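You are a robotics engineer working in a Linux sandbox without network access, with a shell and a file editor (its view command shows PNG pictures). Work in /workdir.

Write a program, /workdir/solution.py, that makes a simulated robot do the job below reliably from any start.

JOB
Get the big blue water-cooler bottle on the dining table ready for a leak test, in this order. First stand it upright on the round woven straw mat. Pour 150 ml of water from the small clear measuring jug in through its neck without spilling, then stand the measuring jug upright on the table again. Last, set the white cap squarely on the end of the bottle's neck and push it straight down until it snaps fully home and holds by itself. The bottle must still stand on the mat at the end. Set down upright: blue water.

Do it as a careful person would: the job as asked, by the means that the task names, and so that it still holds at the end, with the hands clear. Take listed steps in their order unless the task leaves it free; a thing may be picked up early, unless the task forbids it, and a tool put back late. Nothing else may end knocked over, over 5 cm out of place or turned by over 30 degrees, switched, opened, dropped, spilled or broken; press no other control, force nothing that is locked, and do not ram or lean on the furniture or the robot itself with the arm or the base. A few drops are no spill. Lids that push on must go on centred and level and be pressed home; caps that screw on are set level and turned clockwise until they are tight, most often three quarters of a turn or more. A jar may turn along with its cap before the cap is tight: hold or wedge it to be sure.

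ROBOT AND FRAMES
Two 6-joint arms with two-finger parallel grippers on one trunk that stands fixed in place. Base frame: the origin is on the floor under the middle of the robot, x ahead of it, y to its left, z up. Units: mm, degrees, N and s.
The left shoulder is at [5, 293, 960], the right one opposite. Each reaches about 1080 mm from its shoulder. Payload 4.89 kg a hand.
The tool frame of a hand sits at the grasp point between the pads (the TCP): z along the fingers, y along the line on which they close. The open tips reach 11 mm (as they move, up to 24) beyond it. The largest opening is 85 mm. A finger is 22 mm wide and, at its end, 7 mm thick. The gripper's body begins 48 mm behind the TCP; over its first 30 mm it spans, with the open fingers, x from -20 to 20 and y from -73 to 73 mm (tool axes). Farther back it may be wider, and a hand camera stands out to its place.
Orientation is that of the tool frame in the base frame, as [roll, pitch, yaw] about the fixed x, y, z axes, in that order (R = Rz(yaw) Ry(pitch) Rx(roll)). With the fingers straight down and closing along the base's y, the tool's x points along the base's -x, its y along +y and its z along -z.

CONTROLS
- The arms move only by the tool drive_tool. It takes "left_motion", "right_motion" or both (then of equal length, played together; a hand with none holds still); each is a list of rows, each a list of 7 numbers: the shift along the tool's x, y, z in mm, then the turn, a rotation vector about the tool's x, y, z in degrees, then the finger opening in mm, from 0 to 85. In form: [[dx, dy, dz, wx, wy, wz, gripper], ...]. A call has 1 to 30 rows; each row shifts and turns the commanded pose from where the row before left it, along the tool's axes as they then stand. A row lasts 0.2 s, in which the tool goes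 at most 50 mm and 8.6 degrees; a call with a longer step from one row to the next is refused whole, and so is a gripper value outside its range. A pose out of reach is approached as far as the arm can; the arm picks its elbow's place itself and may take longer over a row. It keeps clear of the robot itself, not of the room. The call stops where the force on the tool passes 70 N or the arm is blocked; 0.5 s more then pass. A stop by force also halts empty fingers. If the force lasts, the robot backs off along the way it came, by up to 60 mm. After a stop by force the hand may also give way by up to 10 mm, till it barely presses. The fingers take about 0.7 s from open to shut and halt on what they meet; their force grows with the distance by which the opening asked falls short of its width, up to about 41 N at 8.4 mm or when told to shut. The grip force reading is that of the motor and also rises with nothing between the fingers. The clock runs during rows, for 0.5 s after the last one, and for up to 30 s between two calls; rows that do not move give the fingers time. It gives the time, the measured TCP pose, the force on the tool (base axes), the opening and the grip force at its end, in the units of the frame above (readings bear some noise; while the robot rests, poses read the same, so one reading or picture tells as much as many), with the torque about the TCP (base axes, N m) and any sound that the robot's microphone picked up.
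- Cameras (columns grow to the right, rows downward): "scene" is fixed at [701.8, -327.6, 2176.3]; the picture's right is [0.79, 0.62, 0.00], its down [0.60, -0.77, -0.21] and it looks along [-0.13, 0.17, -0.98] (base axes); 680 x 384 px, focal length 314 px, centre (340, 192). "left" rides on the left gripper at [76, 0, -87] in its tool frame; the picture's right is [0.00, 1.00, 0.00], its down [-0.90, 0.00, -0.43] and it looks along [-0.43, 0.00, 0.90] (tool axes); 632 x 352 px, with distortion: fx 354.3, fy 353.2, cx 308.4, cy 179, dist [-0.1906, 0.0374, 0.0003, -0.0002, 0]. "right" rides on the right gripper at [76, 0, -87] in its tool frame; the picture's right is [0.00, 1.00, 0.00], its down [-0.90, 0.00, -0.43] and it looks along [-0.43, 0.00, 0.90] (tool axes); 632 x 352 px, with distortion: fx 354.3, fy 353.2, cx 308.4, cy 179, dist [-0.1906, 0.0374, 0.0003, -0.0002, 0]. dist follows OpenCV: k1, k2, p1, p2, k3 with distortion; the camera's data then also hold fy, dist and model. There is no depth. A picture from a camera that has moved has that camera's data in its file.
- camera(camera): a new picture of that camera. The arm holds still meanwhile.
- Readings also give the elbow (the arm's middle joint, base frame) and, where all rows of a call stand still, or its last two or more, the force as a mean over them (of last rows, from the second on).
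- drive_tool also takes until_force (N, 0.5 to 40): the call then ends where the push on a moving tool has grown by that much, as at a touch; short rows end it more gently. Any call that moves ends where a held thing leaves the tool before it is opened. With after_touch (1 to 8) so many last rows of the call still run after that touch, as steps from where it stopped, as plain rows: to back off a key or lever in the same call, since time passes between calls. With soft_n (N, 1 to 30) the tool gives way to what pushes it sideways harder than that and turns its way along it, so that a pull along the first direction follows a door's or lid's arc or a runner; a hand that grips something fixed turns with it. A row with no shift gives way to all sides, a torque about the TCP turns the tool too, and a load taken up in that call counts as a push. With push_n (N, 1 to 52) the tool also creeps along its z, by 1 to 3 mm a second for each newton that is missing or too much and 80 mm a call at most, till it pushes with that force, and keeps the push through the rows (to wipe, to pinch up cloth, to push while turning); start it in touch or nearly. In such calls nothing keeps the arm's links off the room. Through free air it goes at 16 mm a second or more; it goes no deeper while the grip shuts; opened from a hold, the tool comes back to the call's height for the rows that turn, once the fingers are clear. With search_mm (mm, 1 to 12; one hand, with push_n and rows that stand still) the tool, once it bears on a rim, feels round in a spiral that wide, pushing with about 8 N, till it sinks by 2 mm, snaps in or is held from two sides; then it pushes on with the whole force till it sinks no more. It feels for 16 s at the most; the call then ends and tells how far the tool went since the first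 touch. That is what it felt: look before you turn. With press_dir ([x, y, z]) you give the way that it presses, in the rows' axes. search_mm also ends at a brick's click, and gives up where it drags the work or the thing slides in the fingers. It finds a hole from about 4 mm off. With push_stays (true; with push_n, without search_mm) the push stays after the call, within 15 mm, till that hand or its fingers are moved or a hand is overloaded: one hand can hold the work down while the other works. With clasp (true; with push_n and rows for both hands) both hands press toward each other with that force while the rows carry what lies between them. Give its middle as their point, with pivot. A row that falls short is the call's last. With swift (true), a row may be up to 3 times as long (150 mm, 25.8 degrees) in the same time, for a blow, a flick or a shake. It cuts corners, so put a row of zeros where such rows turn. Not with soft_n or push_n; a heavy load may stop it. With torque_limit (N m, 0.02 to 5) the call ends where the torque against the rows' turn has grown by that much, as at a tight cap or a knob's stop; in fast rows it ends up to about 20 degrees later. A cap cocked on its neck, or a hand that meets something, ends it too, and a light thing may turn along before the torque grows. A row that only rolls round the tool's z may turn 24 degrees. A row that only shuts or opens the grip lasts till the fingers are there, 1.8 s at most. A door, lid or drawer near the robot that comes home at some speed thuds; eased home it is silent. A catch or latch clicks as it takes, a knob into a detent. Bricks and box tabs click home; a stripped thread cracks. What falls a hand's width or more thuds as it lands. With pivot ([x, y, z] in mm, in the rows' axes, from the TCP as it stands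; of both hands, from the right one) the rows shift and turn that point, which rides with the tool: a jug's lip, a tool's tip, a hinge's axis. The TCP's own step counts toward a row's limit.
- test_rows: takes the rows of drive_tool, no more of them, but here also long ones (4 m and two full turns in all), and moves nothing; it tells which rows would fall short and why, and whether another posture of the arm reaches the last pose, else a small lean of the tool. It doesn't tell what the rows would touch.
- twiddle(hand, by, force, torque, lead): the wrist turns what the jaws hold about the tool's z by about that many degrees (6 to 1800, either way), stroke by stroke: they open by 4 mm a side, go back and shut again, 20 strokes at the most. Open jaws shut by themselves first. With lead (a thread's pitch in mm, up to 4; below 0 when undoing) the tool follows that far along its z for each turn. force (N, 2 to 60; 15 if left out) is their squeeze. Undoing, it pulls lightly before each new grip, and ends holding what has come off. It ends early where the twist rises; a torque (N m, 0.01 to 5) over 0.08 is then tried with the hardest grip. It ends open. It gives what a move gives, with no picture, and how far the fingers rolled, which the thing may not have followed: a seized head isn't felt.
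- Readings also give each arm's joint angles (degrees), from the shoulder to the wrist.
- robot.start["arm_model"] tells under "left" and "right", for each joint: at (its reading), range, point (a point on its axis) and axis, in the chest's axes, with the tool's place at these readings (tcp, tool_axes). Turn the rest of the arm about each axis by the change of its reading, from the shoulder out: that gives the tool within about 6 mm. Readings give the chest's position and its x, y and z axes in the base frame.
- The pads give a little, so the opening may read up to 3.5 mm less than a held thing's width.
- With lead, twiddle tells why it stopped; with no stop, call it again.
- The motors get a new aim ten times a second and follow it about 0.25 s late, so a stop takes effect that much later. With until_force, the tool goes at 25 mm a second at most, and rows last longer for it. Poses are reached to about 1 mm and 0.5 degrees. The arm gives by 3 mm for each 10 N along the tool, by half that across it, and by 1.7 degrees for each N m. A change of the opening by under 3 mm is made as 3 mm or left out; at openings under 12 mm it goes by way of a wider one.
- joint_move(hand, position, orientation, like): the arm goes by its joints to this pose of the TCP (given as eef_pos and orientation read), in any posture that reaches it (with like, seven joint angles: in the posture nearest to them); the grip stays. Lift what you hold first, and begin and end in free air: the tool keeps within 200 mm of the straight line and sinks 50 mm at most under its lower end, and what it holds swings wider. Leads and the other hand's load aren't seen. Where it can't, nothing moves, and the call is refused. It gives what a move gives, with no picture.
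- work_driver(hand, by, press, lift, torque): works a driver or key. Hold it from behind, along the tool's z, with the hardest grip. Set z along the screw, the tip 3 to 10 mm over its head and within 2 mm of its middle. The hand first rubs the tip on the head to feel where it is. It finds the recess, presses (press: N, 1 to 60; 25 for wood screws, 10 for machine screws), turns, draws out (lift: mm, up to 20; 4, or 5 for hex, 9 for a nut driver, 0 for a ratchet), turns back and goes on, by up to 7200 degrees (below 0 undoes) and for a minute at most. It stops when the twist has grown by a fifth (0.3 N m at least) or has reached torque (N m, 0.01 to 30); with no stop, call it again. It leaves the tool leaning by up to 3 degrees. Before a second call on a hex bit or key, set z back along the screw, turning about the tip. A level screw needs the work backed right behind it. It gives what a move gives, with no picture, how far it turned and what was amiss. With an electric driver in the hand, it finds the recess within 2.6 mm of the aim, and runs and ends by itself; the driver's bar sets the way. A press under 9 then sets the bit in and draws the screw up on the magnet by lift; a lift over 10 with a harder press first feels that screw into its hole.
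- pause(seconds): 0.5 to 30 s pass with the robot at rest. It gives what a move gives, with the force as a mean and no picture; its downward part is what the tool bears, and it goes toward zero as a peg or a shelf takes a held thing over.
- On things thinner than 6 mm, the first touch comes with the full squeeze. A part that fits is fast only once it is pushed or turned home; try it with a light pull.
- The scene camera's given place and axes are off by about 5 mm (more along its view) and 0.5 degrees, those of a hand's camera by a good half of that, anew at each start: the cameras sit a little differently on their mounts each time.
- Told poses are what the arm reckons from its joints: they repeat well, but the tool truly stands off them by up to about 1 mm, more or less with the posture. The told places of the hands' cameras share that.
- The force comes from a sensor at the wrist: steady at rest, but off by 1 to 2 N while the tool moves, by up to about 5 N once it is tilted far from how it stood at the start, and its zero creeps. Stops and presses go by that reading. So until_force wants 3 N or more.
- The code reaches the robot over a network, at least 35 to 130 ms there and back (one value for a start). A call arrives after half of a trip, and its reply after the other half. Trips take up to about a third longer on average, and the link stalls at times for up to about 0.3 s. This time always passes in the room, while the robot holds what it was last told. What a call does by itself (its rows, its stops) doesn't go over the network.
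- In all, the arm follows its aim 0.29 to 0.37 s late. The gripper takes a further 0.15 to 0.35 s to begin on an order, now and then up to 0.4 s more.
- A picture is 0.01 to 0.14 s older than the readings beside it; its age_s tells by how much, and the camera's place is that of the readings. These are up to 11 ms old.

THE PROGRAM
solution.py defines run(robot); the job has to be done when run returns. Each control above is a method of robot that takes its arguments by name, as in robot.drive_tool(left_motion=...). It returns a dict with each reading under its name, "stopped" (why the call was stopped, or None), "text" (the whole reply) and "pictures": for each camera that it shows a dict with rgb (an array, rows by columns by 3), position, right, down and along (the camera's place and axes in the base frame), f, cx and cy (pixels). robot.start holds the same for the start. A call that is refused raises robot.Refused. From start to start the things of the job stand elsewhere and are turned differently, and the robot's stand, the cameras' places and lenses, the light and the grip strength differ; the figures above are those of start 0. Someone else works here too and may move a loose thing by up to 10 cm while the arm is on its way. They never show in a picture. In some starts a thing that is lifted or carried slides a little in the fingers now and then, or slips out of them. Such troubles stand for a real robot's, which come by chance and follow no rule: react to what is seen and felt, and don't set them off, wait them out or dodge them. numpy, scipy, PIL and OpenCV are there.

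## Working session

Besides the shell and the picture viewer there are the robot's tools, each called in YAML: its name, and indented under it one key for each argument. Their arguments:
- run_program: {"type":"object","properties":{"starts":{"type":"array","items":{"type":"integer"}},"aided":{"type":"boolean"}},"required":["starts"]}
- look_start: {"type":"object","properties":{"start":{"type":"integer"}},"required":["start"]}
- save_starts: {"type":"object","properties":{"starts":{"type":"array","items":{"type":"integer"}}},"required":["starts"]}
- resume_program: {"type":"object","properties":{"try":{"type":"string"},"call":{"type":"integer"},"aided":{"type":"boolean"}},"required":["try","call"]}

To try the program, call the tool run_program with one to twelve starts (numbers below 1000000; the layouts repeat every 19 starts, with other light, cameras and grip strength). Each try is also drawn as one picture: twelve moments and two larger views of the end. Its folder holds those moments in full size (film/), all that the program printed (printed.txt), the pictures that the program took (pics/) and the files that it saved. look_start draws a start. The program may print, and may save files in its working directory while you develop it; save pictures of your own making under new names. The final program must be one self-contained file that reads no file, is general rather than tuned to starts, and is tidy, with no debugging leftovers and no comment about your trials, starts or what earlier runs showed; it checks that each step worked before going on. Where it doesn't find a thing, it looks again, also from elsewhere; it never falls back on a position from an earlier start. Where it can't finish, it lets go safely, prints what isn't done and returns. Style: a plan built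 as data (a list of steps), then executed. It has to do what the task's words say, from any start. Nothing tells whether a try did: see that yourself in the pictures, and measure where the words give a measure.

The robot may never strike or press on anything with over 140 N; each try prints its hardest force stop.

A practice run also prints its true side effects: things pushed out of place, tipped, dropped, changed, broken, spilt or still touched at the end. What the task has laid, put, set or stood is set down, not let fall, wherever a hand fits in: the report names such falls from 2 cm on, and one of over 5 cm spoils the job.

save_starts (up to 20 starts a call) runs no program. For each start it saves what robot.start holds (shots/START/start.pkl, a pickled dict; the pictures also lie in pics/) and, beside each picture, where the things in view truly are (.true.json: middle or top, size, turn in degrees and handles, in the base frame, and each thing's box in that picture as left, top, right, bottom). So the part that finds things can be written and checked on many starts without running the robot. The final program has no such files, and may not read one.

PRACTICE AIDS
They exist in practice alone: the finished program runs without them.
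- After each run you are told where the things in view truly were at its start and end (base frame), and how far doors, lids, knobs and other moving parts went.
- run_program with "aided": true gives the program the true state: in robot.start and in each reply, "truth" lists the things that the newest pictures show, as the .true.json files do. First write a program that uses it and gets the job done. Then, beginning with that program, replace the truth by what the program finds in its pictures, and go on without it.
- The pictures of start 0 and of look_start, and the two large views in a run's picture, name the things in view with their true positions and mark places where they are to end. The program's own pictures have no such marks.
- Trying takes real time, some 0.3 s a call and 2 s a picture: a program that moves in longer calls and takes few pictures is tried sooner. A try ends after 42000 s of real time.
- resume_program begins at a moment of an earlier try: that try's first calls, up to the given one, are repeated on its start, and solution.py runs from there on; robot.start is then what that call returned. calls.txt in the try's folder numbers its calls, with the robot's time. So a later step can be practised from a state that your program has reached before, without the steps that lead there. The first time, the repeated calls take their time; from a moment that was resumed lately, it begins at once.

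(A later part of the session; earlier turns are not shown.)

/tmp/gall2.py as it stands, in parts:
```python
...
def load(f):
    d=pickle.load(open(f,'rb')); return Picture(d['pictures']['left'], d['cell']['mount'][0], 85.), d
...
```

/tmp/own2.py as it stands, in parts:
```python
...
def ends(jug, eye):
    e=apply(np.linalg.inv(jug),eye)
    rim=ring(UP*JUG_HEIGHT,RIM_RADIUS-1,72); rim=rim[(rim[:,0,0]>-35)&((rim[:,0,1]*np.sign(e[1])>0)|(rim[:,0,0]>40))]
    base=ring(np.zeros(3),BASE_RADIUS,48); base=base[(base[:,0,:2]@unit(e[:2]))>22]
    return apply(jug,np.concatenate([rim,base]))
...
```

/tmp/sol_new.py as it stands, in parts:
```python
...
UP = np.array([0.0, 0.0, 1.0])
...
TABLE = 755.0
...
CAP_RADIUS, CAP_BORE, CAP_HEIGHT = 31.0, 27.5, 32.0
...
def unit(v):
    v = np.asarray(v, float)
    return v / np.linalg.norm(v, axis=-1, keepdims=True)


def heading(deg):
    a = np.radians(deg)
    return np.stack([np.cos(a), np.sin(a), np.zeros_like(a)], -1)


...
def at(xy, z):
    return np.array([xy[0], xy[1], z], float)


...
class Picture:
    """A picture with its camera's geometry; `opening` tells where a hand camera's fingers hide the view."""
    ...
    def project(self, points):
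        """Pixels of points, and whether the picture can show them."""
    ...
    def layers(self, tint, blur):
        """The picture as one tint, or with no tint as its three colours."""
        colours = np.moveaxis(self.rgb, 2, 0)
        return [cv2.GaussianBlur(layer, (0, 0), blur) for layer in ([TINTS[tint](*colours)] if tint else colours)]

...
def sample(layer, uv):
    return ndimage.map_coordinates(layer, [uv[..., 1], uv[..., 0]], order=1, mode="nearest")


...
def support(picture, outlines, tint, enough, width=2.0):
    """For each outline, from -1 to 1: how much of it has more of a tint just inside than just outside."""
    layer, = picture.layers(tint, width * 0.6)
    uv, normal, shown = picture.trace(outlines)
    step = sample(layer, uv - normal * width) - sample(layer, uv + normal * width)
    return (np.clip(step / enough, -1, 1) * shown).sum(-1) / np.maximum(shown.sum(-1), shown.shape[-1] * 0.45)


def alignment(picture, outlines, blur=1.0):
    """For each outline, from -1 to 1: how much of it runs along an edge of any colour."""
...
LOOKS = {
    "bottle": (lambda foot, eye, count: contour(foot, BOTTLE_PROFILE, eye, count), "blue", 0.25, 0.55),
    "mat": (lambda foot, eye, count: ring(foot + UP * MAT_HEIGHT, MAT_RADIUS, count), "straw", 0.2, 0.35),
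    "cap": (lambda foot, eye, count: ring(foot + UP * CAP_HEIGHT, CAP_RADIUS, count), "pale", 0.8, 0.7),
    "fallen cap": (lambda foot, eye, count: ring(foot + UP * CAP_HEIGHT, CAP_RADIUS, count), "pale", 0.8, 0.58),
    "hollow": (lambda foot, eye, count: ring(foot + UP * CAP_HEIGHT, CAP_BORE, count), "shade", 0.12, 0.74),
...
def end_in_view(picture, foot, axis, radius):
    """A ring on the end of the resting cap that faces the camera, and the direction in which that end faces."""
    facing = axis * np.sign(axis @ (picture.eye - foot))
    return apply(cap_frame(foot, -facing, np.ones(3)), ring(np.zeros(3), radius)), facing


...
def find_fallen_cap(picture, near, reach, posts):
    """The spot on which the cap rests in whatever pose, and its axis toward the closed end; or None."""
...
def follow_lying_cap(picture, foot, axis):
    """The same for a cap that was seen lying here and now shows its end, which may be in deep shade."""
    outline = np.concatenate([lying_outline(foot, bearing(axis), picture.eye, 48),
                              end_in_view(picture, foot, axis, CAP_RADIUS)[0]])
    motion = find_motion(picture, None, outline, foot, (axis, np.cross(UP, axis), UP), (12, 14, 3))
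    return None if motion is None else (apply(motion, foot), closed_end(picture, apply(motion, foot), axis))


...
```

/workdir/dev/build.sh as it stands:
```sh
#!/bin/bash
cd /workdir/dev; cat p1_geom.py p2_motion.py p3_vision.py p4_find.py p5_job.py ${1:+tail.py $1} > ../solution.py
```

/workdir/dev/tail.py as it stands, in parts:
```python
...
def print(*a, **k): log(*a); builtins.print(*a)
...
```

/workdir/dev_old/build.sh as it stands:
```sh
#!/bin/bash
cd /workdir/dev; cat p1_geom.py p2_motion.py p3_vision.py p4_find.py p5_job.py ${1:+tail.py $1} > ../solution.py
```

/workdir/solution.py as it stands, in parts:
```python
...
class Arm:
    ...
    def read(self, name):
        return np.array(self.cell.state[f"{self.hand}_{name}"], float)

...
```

View /workdir/runs/073_start1049/film.png

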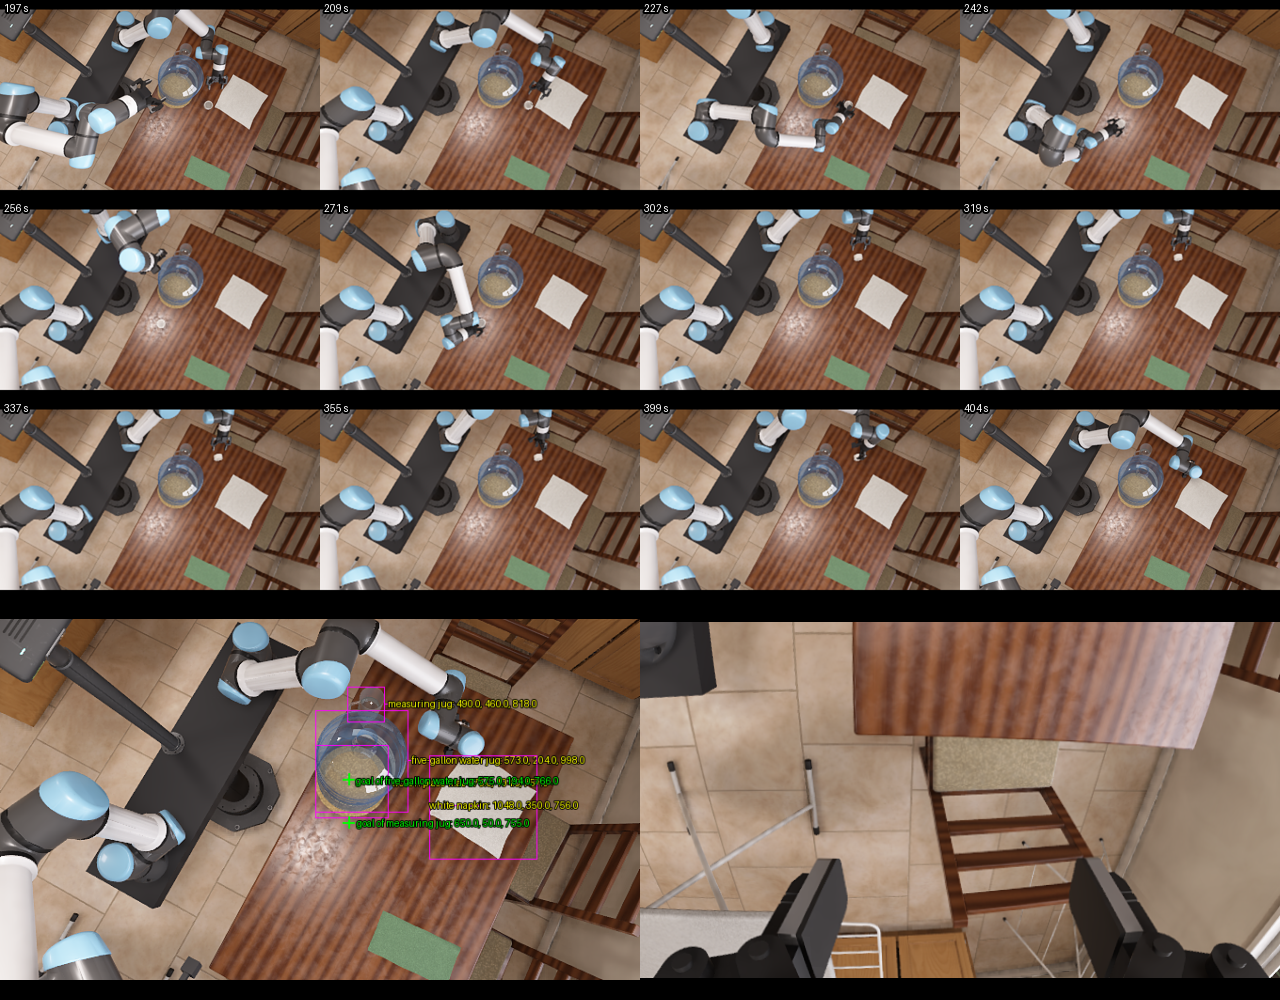

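```bash
cd /workdir; sed -n 59,150p dev/p4_find.py; cat > /tmp/d75.py <<'EOF'
import sys,pickle; sys.path.insert(0,'/tmp')
from sol_new import *
ims=[]
for f in ('073_start1049/v06_left_take_cap','073_start1049/v07_left_take_cap','072_start1049/v06_left_take_cap'):
    v=pickle.load(open('/workdir/runs/'+f+'.pkl','rb')); p=Picture(v['pictures']['left'],v['cell']['mount'][0])
    uv,_=p.project((v['cell']['place']['cap']+UP*31)[None]); u,w=uv[0].astype(int)
    ims.append(cv2.resize(v['pictures']['left']['rgb'][max(w-100,0):max(w-100,0)+200,u-100:u+100,::-1].copy(),(440,440)))
cv2.imwrite('/tmp/d72.png',np.hstack(ims))
EOF
python3 /tmp/d75.py
```

```text
def cap_frame(foot, axis, ahead):
    """The frame of a cap that rests on this spot: at its open end, z toward the closed one, x toward `ahead`."""
    middle = foot + UP * (CAP_HEIGHT / 2 if abs(axis[2]) > 0.5 else CAP_RADIUS)
    y = unit(np.cross(axis, ahead))
    return pose(middle - axis * CAP_HEIGHT / 2, np.column_stack([np.cross(y, axis), y, axis]))


def lying_outline(foot, yaw, eye, count):
    """Outline of the cap on its side, with its axis along this heading: an arc of each end, and two flanks."""
    middle, axis = (foot + UP * CAP_RADIUS)[..., None, :], heading(yaw)[..., None, :]
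    beyond = ((eye - middle) * axis).sum(-1, keepdims=True)
    toward = eye - middle - beyond * axis
    limit = np.arccos(CAP_RADIUS / np.linalg.norm(toward, axis=-1, keepdims=True))
    share, half, parts = np.linspace(-0.85, 0.85, count // 4)[:, None], axis * CAP_HEIGHT / 2, []
    for end in (-1, 1):
        arc = np.where(beyond * end > CAP_HEIGHT / 2, np.pi + share * (np.pi - limit), share * limit)
        rim, flank = (unit(toward) * np.cos(a) + np.cross(axis, unit(toward)) * np.sin(a) for a in (arc, end * limit))
        parts += [outline_of(middle + rim * CAP_RADIUS + half * end, np.cross(axis, rim), rim + axis * end),
                  outline_of(middle + flank * CAP_RADIUS + half * share, axis, flank)]
    return np.concatenate(parts, -3)


def find_lying_cap(picture, near, reach, posts):
    """As `find` for the cap on its side, with the direction of its axis."""
    _, tint, enough, least = LOOKS["cap"]
    places, _ = open_spots(picture, near, reach, posts)
    scale = picture.focal[0] / np.linalg.norm(picture.eye - near)
    blobs = support(picture, ring(places + UP * CAP_RADIUS, CAP_RADIUS - 5, 16), tint, enough, 12 * scale)
    places, yaws = places[np.argsort(blobs)[-300:]], np.arange(0.0, 180.0, 10.0)
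    outlines = lying_outline(places[:, None], yaws, picture.eye, 32)
    score = likeness(picture, outlines, tint, enough, 2.0) * picture.trace(outlines)[2].mean(-1)
    i, k = np.unravel_index(score.argmax(), score.shape)
    found, share = fit([(picture, tint, lambda p: lying_outline(at(p, TABLE), p[2], picture.eye, 96))],
                       [*places[i, :2], yaws[k]], 30, (4, 3, 2))
    return at(found, TABLE), score.max() * (score.max() > least and share > 0.4), heading(found[2])


def end_in_view(picture, foot, axis, radius):
    """A ring on the end of the resting cap that faces the camera, and the direction in which that end faces."""
    facing = axis * np.sign(axis @ (picture.eye - foot))
    return apply(cap_frame(foot, -facing, np.ones(3)), ring(np.zeros(3), radius)), facing


def closed_end(picture, foot, axis):
    """The cap's axis toward its closed end: the end in view, unless that has a dark mouth or sharp shadows in it."""
    mouth, facing = end_in_view(picture, foot, axis, CAP_BORE)
    face, _ = end_in_view(picture, foot, axis, np.arange(2.0, CAP_BORE - 5)[:, None])
    slope = np.hypot(*np.gradient(picture.layers("shade", 1.5)[0]))
    sharp = np.percentile(sample(slope, picture.project(face[..., 0, :])[0]), 95)
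    return -facing if sharp > 0.03 or support(picture, mouth, *LOOKS["hollow"][1:3]) > 0.5 else facing


def find_fallen_cap(picture, near, reach, posts):
    """The spot on which the cap rests in whatever pose, and its axis toward the closed end; or None."""
    (foot, score), axis = find(picture, "fallen cap", near, reach, posts), UP
    spot, rival, along = find_lying_cap(picture, near, reach, posts)
    if rival > score:
        foot, axis = spot, along
    elif foot is None:
        foot, _ = find(picture, "hollow", near, reach, posts)
    return None if foot is None else (foot, closed_end(picture, foot, axis))


def follow_lying_cap(picture, foot, axis):
    """The same for a cap that was seen lying here and now shows its end, which may be in deep shade."""
    outline = np.concatenate([lying_outline(foot, bearing(axis), picture.eye, 48),
                              end_in_view(picture, foot, axis, CAP_RADIUS)[0]])
    motion = find_motion(picture, None, outline, foot, (axis, np.cross(UP, axis), UP), (12, 14, 3))
    return None if motion is None else (apply(motion, foot), closed_end(picture, apply(motion, foot), axis))


def bore(height):
    """The jug's inner radius at a height above its foot."""
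    return BORE_RADIUS + BORE_TAPER * height


def water_outline(middle, count=120):
    return ring(middle, bore(middle[..., 2:] - TABLE)[..., 0, None], count)


def find_water(picture, near, reach):
    """The middle of the water's surface in the standing jug, or None."""
    found = []
    for level in (14, 34, 54):
        places = spots(near, reach, 3.0, TABLE + level)
        score = support(picture, water_outline(places, 24), "teal", 0.25, 4.0)
        if score.max() > 0.35:
            middle, share = fit([(picture, "teal", water_outline)], places[score.argmax()], 30, (8, 4, 2))
            if share > 0.7 and JUG_FLOOR < middle[2] - TABLE < 85:
                found.append((share, middle))
    return max(found, key=lambda one: one[0])[1] if found else None
```

View /tmp/d72.png

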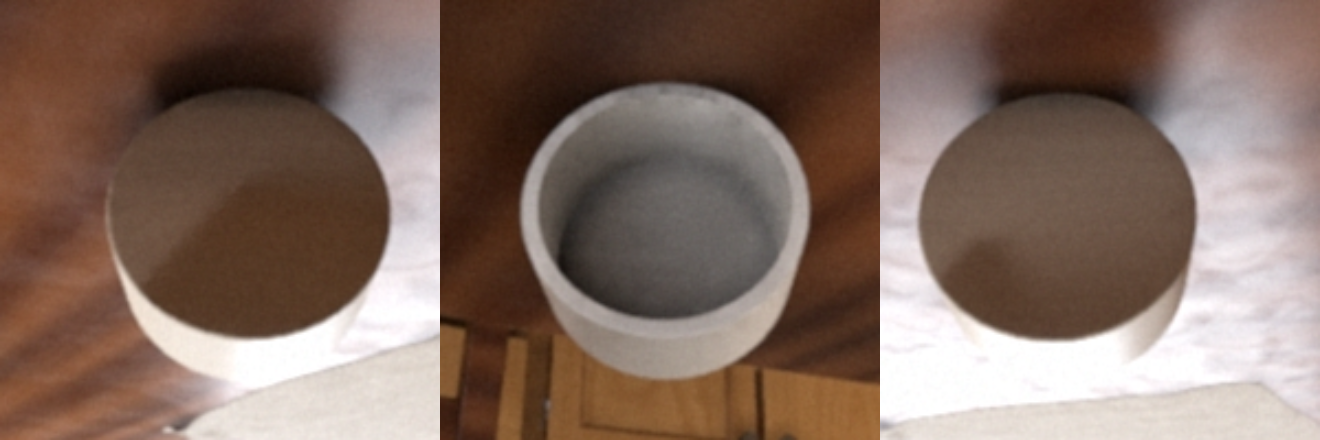

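```bash
cd /workdir; sed -n 1,158p dev/p3_vision.py | grep -n "def \|\"\"\"" | head -50; sed -n '/^def alignment/,/^def fit/p' dev/p3_vision.py; sed -n 1,58p dev/p4_find.py; grep -l "fallen\|follow" runs/*/log.txt | tr '\n' ' '
```

```text
15:    """A picture with its camera's geometry; `opening` tells where a hand camera's fingers hide the view."""
17:    def __init__(self, data, mount=np.zeros(6), opening=None):
27:    def remount(self, mount):
28:        """Correct the told camera pose by a shift and a turn along its own axes."""
33:    def project(self, points):
34:        """Pixels of points, and whether the picture can show them."""
48:    def layers(self, tint, blur):
49:        """The picture as one tint, or with no tint as its three colours."""
53:    def trace(self, outline):
54:        """Pixels of an outline, their outward normals and whether they are shown."""
61:def sample(layer, uv):
65:def outline_of(points, along, outward):
66:    """An outline: each point with a step along it and a step out of the thing."""
70:def ring(centre, radius, count=72):
71:    """Outline of a level circle."""
76:def contour(foot, profile, eye, count=72):
77:    """Outline of an upright round body with a (radius, height) profile, as seen from above it."""
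86:def flanks(foot, radius, heights, eye):
87:    """Outline of an upright tube as seen from its side; the radius may differ with the height."""
97:def support(picture, outlines, tint, enough, width=2.0):
98:    """For each outline, from -1 to 1: how much of it has more of a tint just inside than just outside."""
105:def alignment(picture, outlines, blur=1.0):
106:    """For each outline, from -1 to 1: how much of it runs along an edge of any colour."""
118:def edges(picture, outline, layers, reach):
119:    """Where a tint falls (or the colour changes) most steeply across an outline: pixels, normals and weights."""
134:def fit(views, guess, spread, reaches=(5, 3, 2), blur=0.9):
135:    """Fit parameters to edges. A view is (picture, tint, function from parameters to an outline).
138:    """
145:        def misses(p):
155:def spots(centre, reach, step, height):
156:    """A level grid of places."""
def alignment(picture, outlines, blur=1.0):
    """For each outline, from -1 to 1: how much of it runs along an edge of any colour."""
    slopes = np.array([np.gradient(layer) for layer in picture.layers(None, 0.9)])
    down, right = slopes[:, 0], slopes[:, 1]
    cos, sin, power = (cv2.GaussianBlur(layer.sum(0), (0, 0), blur)
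                       for layer in (right ** 2 - down ** 2, 2 * right * down, right ** 2 + down ** 2))
    power += 3 * np.median(power)
    uv, normal, shown = picture.trace(outlines)
    nx, ny = normal[..., 0], normal[..., 1]
    along = sample(cos / power, uv) * (nx * nx - ny * ny) + sample(sin / power, uv) * 2 * nx * ny
    return (along * shown).sum(-1) / np.maximum(shown.sum(-1), shown.shape[-1] * 0.45)


def edges(picture, outline, layers, reach):
    """Where a tint falls (or the colour changes) most steeply across an outline: pixels, normals and weights."""
    uv, normal, shown = picture.trace(outline)
    offsets = np.arange(-reach - 1, reach + 1.1, 0.25)
    across = np.array([sample(layer, uv[:, None] + normal[:, None] * offsets[:, None]) for layer in layers])
    fall = across[..., :-8] - across[..., 8:]
    fall = fall[0] if len(layers) == 1 else np.linalg.norm(fall, axis=0)
    offsets = offsets[4:-4]
    best = np.argmax(fall * (1 - 0.3 * (offsets / reach) ** 2), 1)
    steep = fall[np.arange(len(fall)), best]
    weight = np.maximum(fall - 0.6 * steep[:, None], 0) * (np.abs(offsets - offsets[best, None]) <= 1.5) + 1e-12
    steep = np.maximum(steep, 0) * shown * (np.abs(offsets[best]) < reach)
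    trust = np.sqrt(np.minimum(steep / (np.percentile(steep, 70) + 1e-9), 1))
    return uv + normal * (weight @ offsets / weight.sum(1))[:, None], normal, trust


def fit(views, guess, spread, reaches=(5, 3, 2), blur=0.9):


# ---------------------------------------------------------------- finding the things

def jug_contour(foot, eye, count):
    return contour(foot, [(BASE_RADIUS, 0), (RIM_RADIUS, JUG_HEIGHT)], eye, count)


# For each thing: its outline from (foot, eye, number of points), its tint, a clear step of that tint,
# and the least score that counts as seen.
LOOKS = {
    "bottle": (lambda foot, eye, count: contour(foot, BOTTLE_PROFILE, eye, count), "blue", 0.25, 0.55),
    "mat": (lambda foot, eye, count: ring(foot + UP * MAT_HEIGHT, MAT_RADIUS, count), "straw", 0.2, 0.35),
    "cap": (lambda foot, eye, count: ring(foot + UP * CAP_HEIGHT, CAP_RADIUS, count), "pale", 0.8, 0.7),
    "fallen cap": (lambda foot, eye, count: ring(foot + UP * CAP_HEIGHT, CAP_RADIUS, count), "pale", 0.8, 0.58),
    "hollow": (lambda foot, eye, count: ring(foot + UP * CAP_HEIGHT, CAP_BORE, count), "shade", 0.12, 0.74),
    "jug": (jug_contour, "blue", 0.3, 0.45),
}


def swollen(outline, by):
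    """An outline moved outward by so many mm."""
    return outline + (outline[..., 2:, :] - outline[..., :1, :]) * by


def likeness(picture, outlines, tint, enough, width):
    return (support(picture, outlines, tint, enough, width) + alignment(picture, outlines, width * 0.6)) / 2


def open_spots(picture, near, reach, posts):
    """Places within reach of a place that are neither in nor behind a post, and their spacing."""
    step = 2 * math.sqrt(np.prod(np.broadcast_to(reach, 2)) / 10000)
    places = spots(near[:2], reach, step, near[2])
    sight = places + (picture.eye - places) * np.linspace(0, 0.3, 7)[:, None, None]
    return places[room_around(sight, 10.0, posts, -np.inf).min(0) > 0], step


def find(picture, name, near, reach, posts):
    """The foot of a thing that stands within reach of a place, and its score; or None and zero."""
    shape, tint, enough, least = LOOKS[name]
    places, step = open_spots(picture, near, reach, posts)
    scale = picture.focal[0] / np.linalg.norm(picture.eye - shape(near, picture.eye, 8)[:, 0], axis=1).min()
    width = max(2.0, 0.7 * step * scale)
    score = likeness(picture, shape(places, picture.eye, 32), tint, enough, width)
    if score.max() < least:
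        return None, 0.0
    view = picture, None if name == "mat" else tint, lambda p: swollen(shape(at(p, near[2]), picture.eye, 96), p[2])
    found, share = fit([view], [*places[score.argmax(), :2], 0], np.array([30, 30, 1]), (width + 2, 3, 2))
    return (at(found, near[2]), score.max()) if share > 0.4 else (None, 0.0)


def find_rim(picture, near, reach):
    """The foot of the jug, roughly, by its whole rim as that shows from close above; or None."""
    places = spots(near, reach, 2.0, TABLE)
    score = alignment(picture, ring(places + UP * JUG_HEIGHT, RIM_RADIUS, 48), 2.5)
    return places[score.argmax()] if score.max() > 0.4 else None


runs/046_start138/log.txt runs/047_start126/log.txt runs/048_start29/log.txt runs/049_start138/log.txt runs/050_start126/log.txt runs/051_start29/log.txt runs/052_start136/log.txt runs/053_start135/log.txt runs/054_start116/log.txt runs/055_start136/log.txt runs/070_start1049/log.txt runs/071_start1049/log.txt runs/072_start1049/log.txt runs/073_start1049/log.txt 
```

```bash
cd /workdir; ls ana | tr '\n' ' '; cat > /tmp/d76.py <<'EOF'
import sys,pickle,glob; sys.path.insert(0,'/tmp')
from sol_new import *
np.set_printoptions(precision=2,suppress=True)
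def one(f):
    try: v=pickle.load(open(f,'rb'))
    except Exception: return
    if 'truth' not in v or not v.get('truth') or 'cell' not in v: return
    cam=next(iter(v['pictures']))
    if cam=='scene': return
    t=[t for t in v['truth'] if ' cap' in t['name']]
    if not t or 'tilt' not in t[0]: return
    t=t[0]; c=np.array(t['centre'],float)
    if c[2]>790: return
    i=cam=='right'
    if t['tilt']<5 and np.random.default_rng(abs(hash(f))%1000).random()>0.12: return
    p=Picture(v['pictures'][cam],v['cell']['mount'][i],float(v['state'][cam+'_width']))
    d=np.linalg.norm(p.eye-c)
    if d>330: return
    foot=at(c,TABLE)
    if t['tilt']<5 or t['tilt']>175:
        axis=UP if t['tilt']<5 else -UP
        r=find_fallen_cap(p,foot,30,())
    elif 85<t['tilt']<95:
        axis=heading(t['yaw']-90); r=None
        if abs(unit(p.eye-c)@axis)>.6: r=follow_lying_cap(p,foot,axis)
        r=r or find_fallen_cap(p,foot,30,())
    else: return
    if r is None or abs(r[1]@axis)<.95: return
    foot,ax=r
    mouth,facing=end_in_view(p,foot,ax,CAP_BORE)
    face,_=end_in_view(p,foot,ax,np.arange(2.0,CAP_BORE-5)[:,None])
    slope=np.hypot(*np.gradient(p.layers('shade',1.5)[0]))
    sharp=np.percentile(sample(slope,p.project(face[...,0,:])[0]),95)
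    hol=support(p,mouth,*LOOKS['hollow'][1:3])
    uv,_=p.project(c[None]); u,w=uv[0].astype(int); R=int(45*354/d)
    im=cv2.getRectSubPix(v['pictures'][cam]['rgb'][...,::-1].copy(),(2*R,2*R),(float(u),float(w)))
    return dict(f=f,tilt=t['tilt'],d=d,cos=unit(p.eye-c)@facing,open=facing@axis<0,sharp=sharp,hol=float(hol),al=float(alignment(p,mouth)),im=cv2.resize(im,(120,120)),foot=foot,ax=ax)
if __name__=='__main__':
    from multiprocessing import Pool
    fs=sorted(glob.glob('/workdir/runs/0[4-7]*/v*.pkl')); print(len(fs))
    with Pool(4) as P: A=[a for a in P.map(one,fs,8) if a]
    pickle.dump(A,open('/tmp/ends.pkl','wb')); print(len(A))
EOF
time python3 /tmp/d76.py; python3 - <<'EOF'
import pickle
A=pickle.load(open('/tmp/ends.pkl','rb'))
for i,a in enumerate(A):
    if a['tilt']>5 or a['sharp']>.02 or a['hol']>.2: print(i,a['f'][14:38],a['tilt'],round(a['d']),'cos %.2f'%a['cos'],'OPEN' if a['open'] else 'shut','sharp %.3f hol %.2f al %.2f'%(a['sharp'],a['hol'],a['al']))
EOF
```

```text
after57.png bare.py ends57.png fall1.py fall2.py fall3.py lay.py lay2.py m1003.png mat.py ready_1000.pkl ready_1001.pkl ready_1002.pkl ready_1003.pkl ready_1004.pkl ready_1005.pkl ready_1006.pkl ready_1007.pkl ready_1008.pkl ready_1009.pkl ready_1029.pkl ready_1030.pkl ready_1031.pkl ready_1032.pkl ready_1033.pkl ready_1034.pkl ready_1035.pkl ready_1036.pkl ready_1037.pkl ready_1038.pkl replay.py slip.py slip2.py slip3.py slip3r.py way.py 2030
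233
0 043_start138/v02_left_ne 90 215 cos -0.01 OPEN sharp 0.102 hol -0.38 al 0.41
1 043_start138/v03_left_ne 90 215 cos 0.14 OPEN sharp 0.207 hol -0.29 al 0.80
2 044_start126/v02_left_ne 180 217 cos 1.00 OPEN sharp 0.074 hol 1.00 al 0.96
3 044_start126/v03_left_ne 180 216 cos 0.91 OPEN sharp 0.122 hol 1.00 al 0.97
4 044_start126/v04_left_ne 180 216 cos 0.91 OPEN sharp 0.075 hol 1.00 al 0.97
5 044_start126/v05_left_ne 180 215 cos 0.91 OPEN sharp 0.036 hol 0.93 al 0.95
6 044_start126/v06_left_ne 180 215 cos 0.94 OPEN sharp 0.034 hol 0.98 al 0.96
7 045_start29/v02_left_nea 180 215 cos 1.00 OPEN sharp 0.078 hol 1.00 al 0.92
8 045_start29/v03_left_nea 180 217 cos 0.90 OPEN sharp 0.105 hol 1.00 al 0.90
9 045_start29/v04_left_nea 180 216 cos 0.91 OPEN sharp 0.073 hol 1.00 al 0.90
10 045_start29/v05_left_nea 180 216 cos 0.91 OPEN sharp 0.034 hol 0.99 al 0.87
11 045_start29/v06_left_nea 180 215 cos 0.94 OPEN sharp 0.031 hol 1.00 al 0.92
12 046_start138/v04_left_re 90 218 cos 0.09 shut sharp 0.177 hol -0.08 al 0.96
13 046_start138/v05_left_re 90 174 cos 0.79 OPEN sharp 0.006 hol -0.16 al 0.14
14 046_start138/v06_left_re 90 174 cos 0.79 OPEN sharp 0.007 hol -0.16 al 0.14
15 046_start138/v08_left_re 90 163 cos 0.76 OPEN sharp 0.009 hol -0.11 al 0.10
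16 046_start138/v09_left_re 90 162 cos 0.75 OPEN sharp 0.008 hol -0.16 al 0.12
17 046_start138/v11_left_re 90 162 cos 0.75 OPEN sharp 0.007 hol -0.17 al 0.13
18 046_start138/v12_left_re 90 163 cos 0.75 OPEN sharp 0.008 hol -0.15 al 0.13
19 046_start138/v14_left_re 90 163 cos 0.76 OPEN sharp 0.007 hol -0.13 al 0.11
20 046_start138/v15_left_re 90 163 cos 0.75 OPEN sharp 0.008 hol -0.16 al 0.13
21 046_start138/v17_left_re 90 162 cos 0.75 OPEN sharp 0.007 hol -0.17 al 0.12
22 046_start138/v18_left_re 90 163 cos 0.76 OPEN sharp 0.006 hol -0.15 al 0.14
23 046_start138/v20_left_re 90 162 cos 0.75 OPEN sharp 0.007 hol -0.15 al 0.13
24 046_start138/v21_left_re 90 162 cos 0.75 OPEN sharp 0.007 hol -0.16 al 0.13
25 046_start138/v23_left_re 90 163 cos 0.76 OPEN sharp 0.007 hol -0.18 al 0.14
26 046_start138/v24_left_re 90 163 cos 0.75 OPEN sharp 0.008 hol -0.15 al 0.12
27 046_start138/v26_left_re 90 161 cos 0.75 OPEN sharp 0.006 hol -0.17 al 0.13
28 046_start138/v27_left_re 90 162 cos 0.75 OPEN sharp 0.006 hol -0.17 al 0.14
29 046_start138/v29_left_re 90 163 cos 0.75 OPEN sharp 0.007 hol -0.18 al 0.13
30 046_start138/v30_left_re 90 163 cos 0.75 OPEN sharp 0.007 hol -0.18 al 0.14
31 046_start138/v32_left_re 90 162 cos 0.75 OPEN sharp 0.007 hol -0.16 al 0.12
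32 046_start138/v33_left_re 90 162 cos 0.75 OPEN sharp 0.008 hol -0.15 al 0.12
33 046_start138/v35_left_re 90 163 cos 0.75 OPEN sharp 0.009 hol -0.16 al 0.13
34 046_start138/v36_left_re 90 163 cos 0.76 OPEN sharp 0.009 hol -0.16 al 0.12
35 046_start138/v38_left_re 90 163 cos 0.74 OPEN sharp 0.008 hol -0.14 al 0.13
36 046_start138/v39_left_re 90 163 cos 0.75 OPEN sharp 0.006 hol -0.18 al 0.15
37 046_start138/v41_left_re 90 163 cos 0.75 OPEN sharp 0.007 hol -0.18 al 0.15
38 046_start138/v42_left_re 90 162 cos 0.75 OPEN sharp 0.007 hol -0.18 al 0.14
39 046_start138/v44_left_re 90 160 cos 0.75 OPEN sharp 0.007 hol -0.12 al 0.11
40 046_start138/v45_left_re 90 163 cos 0.75 OPEN sharp 0.008 hol -0.14 al 0.12
41 046_start138/v47_left_re 90 162 cos 0.75 OPEN sharp 0.007 hol -0.17 al 0.13
42 046_start138/v48_left_re 90 162 cos 0.75 OPEN sharp 0.007 hol -0.19 al 0.13
43 047_start126/v03_left_re 180 179 cos 0.95 OPEN sharp 0.032 hol 0.98 al 0.97
44 047_start126/v04_left_re 180 179 cos 0.89 OPEN sharp 0.037 hol 0.97 al 0.96
45 047_start126/v05_left_re 89 178 cos 0.89 OPEN sharp 0.005 hol -0.26 al 0.28
46 047_start126/v06_left_re 89 178 cos 0.89 shut sharp 0.061 hol 0.94 al 0.65
47 047_start126/v08_left_re 89 173 cos 0.87 OPEN sharp 0.006 hol -0.18 al 0.24
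48 047_start126/v09_left_re 89 171 cos 0.88 OPEN sharp 0.006 hol -0.20 al 0.27
49 047_start126/v11_left_re 89 170 cos 0.89 OPEN sharp 0.006 hol -0.18 al 0.21
50 047_start126/v12_left_re 89 171 cos 0.88 OPEN sharp 0.006 hol -0.20 al 0.28
51 047_start126/v14_left_re 89 173 cos 0.88 OPEN sharp 0.006 hol -0.19 al 0.25
52 047_start126/v15_left_re 89 171 cos 0.88 OPEN sharp 0.006 hol -0.19 al 0.25
53 047_start126/v17_left_re 89 173 cos 0.88 OPEN sharp 0.006 hol -0.18 al 0.20
54 047_start126/v18_left_re 89 171 cos 0.88 OPEN sharp 0.006 hol -0.16 al 0.25
55 047_start126/v20_left_re 89 171 cos 0.88 OPEN sharp 0.006 hol -0.17 al 0.23
56 047_start126/v21_left_re 89 171 cos 0.88 OPEN sharp 0.006 hol -0.18 al 0.24
57 047_start126/v23_left_re 89 170 cos 0.88 OPEN sharp 0.006 hol -0.20 al 0.27
58 047_start126/v24_left_re 89 171 cos 0.88 OPEN sharp 0.006 hol -0.20 al 0.25
59 047_start126/v26_left_re 89 172 cos 0.88 OPEN sharp 0.006 hol -0.19 al 0.23
60 047_start126/v27_left_re 89 171 cos 0.88 OPEN sharp 0.006 hol -0.20 al 0.26
61 047_start126/v29_left_re 89 171 cos 0.88 OPEN sharp 0.006 hol -0.20 al 0.24
62 047_start126/v30_left_re 89 171 cos 0.88 OPEN sharp 0.006 hol -0.20 al 0.27
63 047_start126/v32_left_re 89 171 cos 0.88 OPEN sharp 0.006 hol -0.20 al 0.26
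64 047_start126/v33_left_re 89 171 cos 0.88 OPEN sharp 0.006 hol -0.17 al 0.24
65 047_start126/v35_left_re 89 168 cos 0.88 OPEN sharp 0.006 hol -0.20 al 0.25
66 047_start126/v36_left_re 89 171 cos 0.88 OPEN sharp 0.006 hol -0.19 al 0.25
67 047_start126/v38_left_re 89 172 cos 0.88 OPEN sharp 0.006 hol -0.19 al 0.24
68 047_start126/v39_left_re 89 171 cos 0.88 OPEN sharp 0.006 hol -0.21 al 0.26
69 047_start126/v41_left_re 89 171 cos 0.88 OPEN sharp 0.006 hol -0.16 al 0.22
70 047_start126/v42_left_re 89 172 cos 0.88 OPEN sharp 0.006 hol -0.19 al 0.25
71 047_start126/v44_left_re 89 170 cos 0.88 OPEN sharp 0.006 hol -0.19 al 0.24
72 047_start126/v45_left_re 89 170 cos 0.88 OPEN sharp 0.006 hol -0.20 al 0.27
73 047_start126/v47_left_re 89 169 cos 0.88 OPEN sharp 0.006 hol -0.19 al 0.24
74 047_start126/v48_left_re 89 171 cos 0.88 OPEN sharp 0.006 hol -0.18 al 0.24
75 048_start29/v04_left_rec 180 231 cos 1.00 OPEN sharp 0.084 hol 1.00 al 0.91
76 048_start29/v05_left_rec 180 176 cos 0.64 OPEN sharp 0.040 hol 0.90 al 0.69
77 048_start29/v06_left_rec 90 181 cos 0.89 shut sharp 0.014 hol -0.24 al 0.12
78 048_start29/v07_left_rec 90 173 cos 0.88 OPEN sharp 0.062 hol -0.28 al 0.66
79 048_start29/v09_left_rec 90 165 cos 0.15 shut sharp 0.204 hol -0.39 al 0.55
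80 048_start29/v21_left_rec 90 165 cos 0.15 shut sharp 0.197 hol -0.45 al 0.51
81 048_start29/v22_left_rec 90 165 cos 0.15 shut sharp 0.203 hol -0.41 al 0.55
82 048_start29/v24_left_rec 90 164 cos 0.14 shut sharp 0.199 hol -0.44 al 0.56
83 048_start29/v25_left_rec 90 165 cos 0.14 shut sharp 0.211 hol -0.43 al 0.56
84 048_start29/v27_left_rec 90 164 cos 0.13 shut sharp 0.149 hol -0.47 al 0.51
85 048_start29/v28_left_rec 90 165 cos 0.16 shut sharp 0.196 hol -0.44 al 0.50
86 048_start29/v30_left_rec 90 166 cos 0.13 shut sharp 0.168 hol -0.44 al 0.56
87 048_start29/v31_left_rec 90 165 cos 0.16 shut sharp 0.196 hol -0.41 al 0.51
88 048_start29/v33_left_rec 90 164 cos 0.15 shut sharp 0.210 hol -0.44 al 0.53
89 048_start29/v34_left_rec 90 165 cos 0.15 shut sharp 0.218 hol -0.42 al 0.53
90 048_start29/v36_left_rec 90 165 cos 0.14 shut sharp 0.175 hol -0.46 al 0.53
91 048_start29/v37_left_rec 90 166 cos 0.14 shut sharp 0.200 hol -0.46 al 0.53
92 048_start29/v39_left_rec 90 165 cos 0.14 shut sharp 0.191 hol -0.47 al 0.52
93 048_start29/v40_left_rec 90 165 cos 0.15 shut sharp 0.195 hol -0.44 al 0.52
94 048_start29/v42_left_rec 90 165 cos 0.14 shut sharp 0.207 hol -0.44 al 0.55
95 048_start29/v43_left_rec 90 165 cos 0.16 shut sharp 0.196 hol -0.37 al 0.50
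96 048_start29/v45_left_rec 90 165 cos 0.13 shut sharp 0.157 hol -0.44 al 0.56
97 048_start29/v46_left_rec 90 165 cos 0.15 shut sharp 0.199 hol -0.45 al 0.51
98 048_start29/v48_left_rec 90 164 cos 0.14 shut sharp 0.196 hol -0.45 al 0.54
99 048_start29/v49_left_rec 90 166 cos 0.16 shut sharp 0.196 hol -0.38 al 0.55
100 049_start138/v04_left_re 90 218 cos 0.08 shut sharp 0.176 hol 0.08 al 0.97
101 049_start138/v05_left_re 90 174 cos 0.80 OPEN sharp 0.007 hol -0.17 al 0.14
102 050_start126/v03_left_re 180 232 cos 1.00 OPEN sharp 0.044 hol 0.92 al 0.92
103 050_start126/v04_left_re 180 178 cos 0.89 OPEN sharp 0.036 hol 0.96 al 0.96
104 050_start126/v05_left_re 90 178 cos 0.89 OPEN sharp 0.006 hol -0.14 al 0.28
105 051_start29/v04_left_rec 180 230 cos 1.00 OPEN sharp 0.077 hol 1.00 al 0.92
106 051_start29/v05_left_rec 180 177 cos 0.65 OPEN sharp 0.042 hol 0.96 al 0.71
107 051_start29/v06_left_rec 90 181 cos 0.89 shut sharp 0.012 hol -0.11 al 0.11
108 052_start136/v03_left_ta 180 232 cos 0.95 OPEN sharp 0.131 hol 1.00 al 0.98
109 052_start136/v04_left_ta 180 181 cos 0.52 OPEN sharp 0.026 hol 0.98 al 0.96
110 052_start136/v05_left_ta 90 179 cos 0.89 OPEN sharp 0.073 hol 0.33 al 0.82
111 052_start136/v06_left_ta 90 176 cos 0.80 OPEN sharp 0.049 hol 0.32 al 0.76
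112 052_start136/v07_left_ta 90 218 cos 0.04 shut sharp 0.177 hol -0.11 al 0.77
113 052_start136/v08_left_ta 90 218 cos 0.02 shut sharp 0.130 hol -0.29 al 0.54
114 052_start136/v09_left_ta 90 176 cos 0.80 OPEN sharp 0.061 hol 0.33 al 0.82
115 052_start136/v10_left_ta 90 175 cos 0.79 OPEN sharp 0.064 hol 0.33 al 0.82
116 052_start136/v11_left_ta 90 176 cos 0.80 OPEN sharp 0.050 hol 0.35 al 0.83
117 052_start136/v12_left_ta 90 176 cos 0.79 OPEN sharp 0.048 hol 0.38 al 0.82
118 052_start136/v13_left_ta 90 219 cos 0.03 shut sharp 0.147 hol -0.20 al 0.66
119 052_start136/v14_left_ta 90 219 cos 0.02 shut sharp 0.123 hol -0.33 al 0.51
120 052_start136/v15_left_ta 90 176 cos 0.80 OPEN sharp 0.050 hol 0.34 al 0.84
121 052_start136/v16_left_ta 90 176 cos 0.80 OPEN sharp 0.051 hol 0.37 al 0.82
122 052_start136/v17_left_ta 90 174 cos 0.80 OPEN sharp 0.048 hol 0.35 al 0.81
123 052_start136/v18_left_ta 90 174 cos 0.79 OPEN sharp 0.050 hol 0.35 al 0.83
124 052_start136/v19_left_ta 90 218 cos 0.04 shut sharp 0.169 hol -0.08 al 0.78
125 052_start136/v20_left_ta 90 218 cos 0.02 shut sharp 0.148 hol -0.24 al 0.62
126 052_start136/v21_left_ta 90 218 cos 0.02 shut sharp 0.133 hol -0.29 al 0.55
127 052_start136/v22_left_ta 90 176 cos 0.80 OPEN sharp 0.049 hol 0.35 al 0.85
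128 052_start136/v23_left_ta 90 176 cos 0.80 OPEN sharp 0.057 hol 0.35 al 0.81
129 052_start136/v24_left_ta 90 174 cos 0.80 OPEN sharp 0.053 hol 0.36 al 0.81
130 052_start136/v25_left_ta 90 174 cos 0.80 OPEN sharp 0.052 hol 0.33 al 0.81
131 052_start136/v26_left_ta 90 218 cos 0.03 shut sharp 0.139 hol -0.26 al 0.61
132 052_start136/v27_left_ta 90 219 cos 0.03 shut sharp 0.146 hol -0.24 al 0.62
133 052_start136/v32_left_ta 90 176 cos 0.80 OPEN sharp 0.051 hol 0.35 al 0.83
134 052_start136/v33_left_ta 90 175 cos 0.80 OPEN sharp 0.056 hol 0.33 al 0.79
135 052_start136/v34_left_ta 90 176 cos 0.80 OPEN sharp 0.048 hol 0.37 al 0.83
136 053_start135/v06_left_ta 176 236 cos 0.94 OPEN sharp 0.089 hol 1.00 al 0.95
137 053_start135/v07_left_ta 176 235 cos 0.94 OPEN sharp 0.083 hol 1.00 al 0.95
138 053_start135/v09_left_ta 90 179 cos 0.88 OPEN sharp 0.062 hol 0.39 al 0.73
139 053_start135/v10_left_ta 90 180 cos 0.89 shut sharp 0.064 hol 0.38 al 0.73
140 053_start135/v11_left_ta 90 222 cos 0.01 shut sharp 0.114 hol -0.31 al 0.51
141 053_start135/v12_left_ta 90 222 cos 0.01 OPEN sharp 0.175 hol -0.24 al 0.51
142 053_start135/v13_left_ta 90 222 cos 0.00 OPEN sharp 0.169 hol -0.25 al 0.50
143 053_start135/v14_left_ta 90 184 cos 0.89 OPEN sharp 0.062 hol 0.20 al 0.75
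145 054_start116/v34_left_ta 90 182 cos 0.89 shut sharp 0.056 hol 0.36 al 0.62
146 054_start116/v35_left_ta 90 181 cos 0.89 OPEN sharp 0.056 hol 0.28 al 0.65
147 054_start116/v36_left_ta 90 221 cos -0.00 OPEN sharp 0.050 hol -0.38 al 0.42
148 054_start116/v37_left_ta 90 220 cos 0.01 shut sharp 0.141 hol -0.28 al 0.49
149 054_start116/v38_left_ta 90 220 cos 0.01 shut sharp 0.146 hol -0.29 al 0.48
150 054_start116/v39_left_ta 90 184 cos 0.89 shut sharp 0.055 hol 0.27 al 0.62
151 054_start116/v40_left_ta 90 180 cos 0.89 shut sharp 0.054 hol 0.32 al 0.63
152 054_start116/v41_left_ta 90 180 cos 0.89 OPEN sharp 0.055 hol 0.34 al 0.62
153 055_start136/v03_left_ta 180 232 cos 0.95 OPEN sharp 0.131 hol 1.00 al 0.98
154 055_start136/v04_left_ta 180 181 cos 0.51 OPEN sharp 0.026 hol 0.99 al 0.97
155 055_start136/v05_left_ta 90 180 cos 0.89 shut sharp 0.005 hol -0.05 al 0.16
166 061_start1008/v27_left_t 179 229 cos 1.00 OPEN sharp 0.081 hol 1.00 al 0.96
167 061_start1008/v28_left_t 179 173 cos 0.51 OPEN sharp 0.019 hol 1.00 al 0.98
168 061_start1008/v29_left_t 90 177 cos 0.82 OPEN sharp 0.011 hol -0.09 al 0.11
174 061_start138/v14_left_ma 180 232 cos 0.99 OPEN sharp 0.025 hol 1.00 al 0.97
175 061_start138/v15_left_ma 180 177 cos 0.53 OPEN sharp 0.016 hol 1.00 al 0.97
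176 061_start138/v16_left_ma 90 181 cos 0.89 OPEN sharp 0.004 hol -0.09 al 0.17
192 069_start1049/v27_left_t 180 317 cos 0.84 OPEN sharp 0.082 hol 1.00 al 0.97
193 069_start1049/v28_left_t 180 232 cos 0.95 OPEN sharp 0.114 hol 1.00 al 0.97
194 069_start1049/v29_left_t 180 233 cos 0.96 OPEN sharp 0.113 hol 1.00 al 0.97
195 069_start1049/v30_left_t 180 232 cos 0.95 OPEN sharp 0.111 hol 1.00 al 0.98
196 069_start1049/v31_left_t 180 233 cos 0.95 OPEN sharp 0.113 hol 1.00 al 0.98
205 070_start1049/v01_left_t 180 317 cos 0.84 OPEN sharp 0.086 hol 1.00 al 0.98
206 070_start1049/v02_left_t 180 232 cos 0.95 OPEN sharp 0.119 hol 1.00 al 0.98
207 070_start1049/v04_left_t 180 232 cos 0.95 OPEN sharp 0.116 hol 1.00 al 0.98
208 071_start1049/v01_left_t 180 317 cos 0.84 OPEN sharp 0.084 hol 1.00 al 0.98
209 071_start1049/v02_left_t 180 232 cos 0.95 OPEN sharp 0.114 hol 1.00 al 0.98
210 071_start1049/v04_right_ 180 182 cos 0.88 OPEN sharp 0.035 hol 0.99 al 0.97
211 071_start1049/v05_left_t 180 185 cos 0.89 OPEN sharp 0.053 hol 1.00 al 0.97
212 072_start1049/v01_left_t 180 317 cos 0.84 OPEN sharp 0.084 hol 1.00 al 0.98
213 072_start1049/v02_left_t 180 232 cos 0.95 OPEN sharp 0.114 hol 1.00 al 0.98
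214 072_start1049/v04_right_ 180 182 cos 0.88 OPEN sharp 0.035 hol 0.99 al 0.97
215 072_start1049/v06_left_t 90 186 cos 0.90 shut sharp 0.018 hol -0.19 al 0.10
216 073_start1049/v01_left_t 180 317 cos 0.84 OPEN sharp 0.084 hol 1.00 al 0.98
217 073_start1049/v02_left_t 180 232 cos 0.96 OPEN sharp 0.116 hol 1.00 al 0.98
218 073_start1049/v04_right_ 180 182 cos 0.88 OPEN sharp 0.036 hol 0.98 al 0.97
219 073_start1049/v05_left_t 180 189 cos 0.88 OPEN sharp 0.053 hol 1.00 al 0.97
220 073_start1049/v06_left_t 90 183 cos 0.90 shut sharp 0.041 hol -0.12 al 0.08
221 073_start1049/v07_left_t 90 181 cos 0.90 OPEN sharp 0.033 hol 0.74 al 0.87
222 073_start1049/v08_left_t 90 181 cos 0.90 shut sharp 0.043 hol -0.19 al 0.09
223 073_start1049/v09_left_t 90 181 cos 0.90 OPEN sharp 0.031 hol 0.72 al 0.84
224 073_start1049/v10_left_t 90 181 cos 0.90 shut sharp 0.043 hol -0.15 al 0.07
225 073_start1049/v11_left_t 90 180 cos 0.90 OPEN sharp 0.032 hol 0.73 al 0.87
226 073_start1049/v12_left_t 90 219 cos 0.01 OPEN sharp 0.118 hol -0.28 al 0.48
227 073_start1049/v13_left_t 90 178 cos 0.90 shut sharp 0.039 hol -0.21 al 0.07
228 073_start1049/v14_left_t 90 181 cos 0.90 OPEN sharp 0.032 hol 0.72 al 0.86
229 073_start1049/v15_left_t 90 180 cos 0.90 shut sharp 0.043 hol -0.19 al 0.08
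230 073_start1049/v16_left_t 90 181 cos 0.90 OPEN sharp 0.033 hol 0.72 al 0.87
231 073_start1049/v17_left_t 90 180 cos 0.90 shut sharp 0.046 hol -0.23 al 0.08
232 073_start1049/v18_left_t 90 181 cos 0.90 OPEN sharp 0.032 hol 0.72 al 0.85
real	1m11.605s
user	2m7.071s
sys	0m12.118s
```

```bash
cd /workdir; python3 - <<'EOF'
import pickle, numpy as np
A=pickle.load(open('/tmp/ends.pkl','rb'))
U=[a for a in A if a['tilt']<5]
print(len(U), sorted((round(a['al'],2),round(a['d']),round(a['cos'],2)) for a in U)[::-1][:12])
EOF
```

```text
39 [(0.75, 326, np.float64(0.63)), (0.61, 234, np.float64(0.89)), (0.51, 308, np.float64(0.81)), (0.47, 297, np.float64(0.83)), (0.43, 231, np.float64(0.99)), (0.43, 231, np.float64(0.9)), (0.37, 231, np.float64(0.9)), (0.34, 230, np.float64(0.9)), (0.25, 280, np.float64(0.88)), (0.21, 262, np.float64(0.95)), (0.18, 149, np.float64(0.66)), (0.17, 230, np.float64(0.9))]
```

```bash
cd /workdir/dev; cp p4_find.py p4_find_069.py; python3 - <<'EOF'
s=open('p4_find.py').read()
s=s.replace('''the end in view, unless that has a dark mouth or sharp shadows in it."""''','''the end in view, unless that has a dark mouth or one with shadows in it."""''')
s=s.replace('''    sharp = np.percentile(sample(slope, picture.project(face[..., 0, :])[0]), 95)
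    return -facing if sharp > 0.03 or support(picture, mouth, *LOOKS["hollow"][1:3]) > 0.5 else facing
''','''    shadows = np.percentile(sample(slope, picture.project(face[..., 0, :])[0]), 95) > 0.03
    dark = support(picture, mouth, *LOOKS["hollow"][1:3]) > 0.5
    return -facing if dark or (shadows and alignment(picture, mouth) > 0.45) else facing
''')
open('p4_find.py','w').write(s)
EOF
./build.sh; awk 'length>120' ../solution.py; ./build.sh e29.py
```

```text
(no output)
```

resume_program:
  try: "069_start1049"
  call: 81
  aided: true

```text
start 1049: the program crashed; ended at 388 s after 71 calls; force stops 0; side effects: none; picture: runs/074_start1049/film.png
truly, at the start (base frame, mm): five-gallon water jug middle [544.0, -150.0, 994.0], turned 172.0 degrees; woven place mat middle [575.0, 194.0, 757.0], turned -23.0 degrees; measuring jug middle [487.0, 460.0, 818.0], turned -137.0 degrees; dining table top [650.0, 50.0, 755.0], turned 90.0 degrees
truly, at the end (base frame, mm): five-gallon water jug middle [573.0, 204.0, 998.0], turned 172.0 degrees; woven place mat middle [575.0, 194.0, 757.0], turned -23.0 degrees; measuring jug middle [490.0, 460.0, 818.0], turned -141.0 degrees; dining table top [650.0, 50.0, 755.0], turned 90.0 degrees; water jug cap middle [609.0, 458.0, 771.0], turned -72.0 degrees
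Could not bring the cap to the neck: the left arm was stopped: stopped in row 7 (left hand): the held thing left the tool; the commanded pose is now the measured one.
Could not bring the cap to the neck: the left arm was stopped: stopped in row 14 (left hand): the held thing left the tool; the commanded pose is now the measured one.
Not done
experiment only
```

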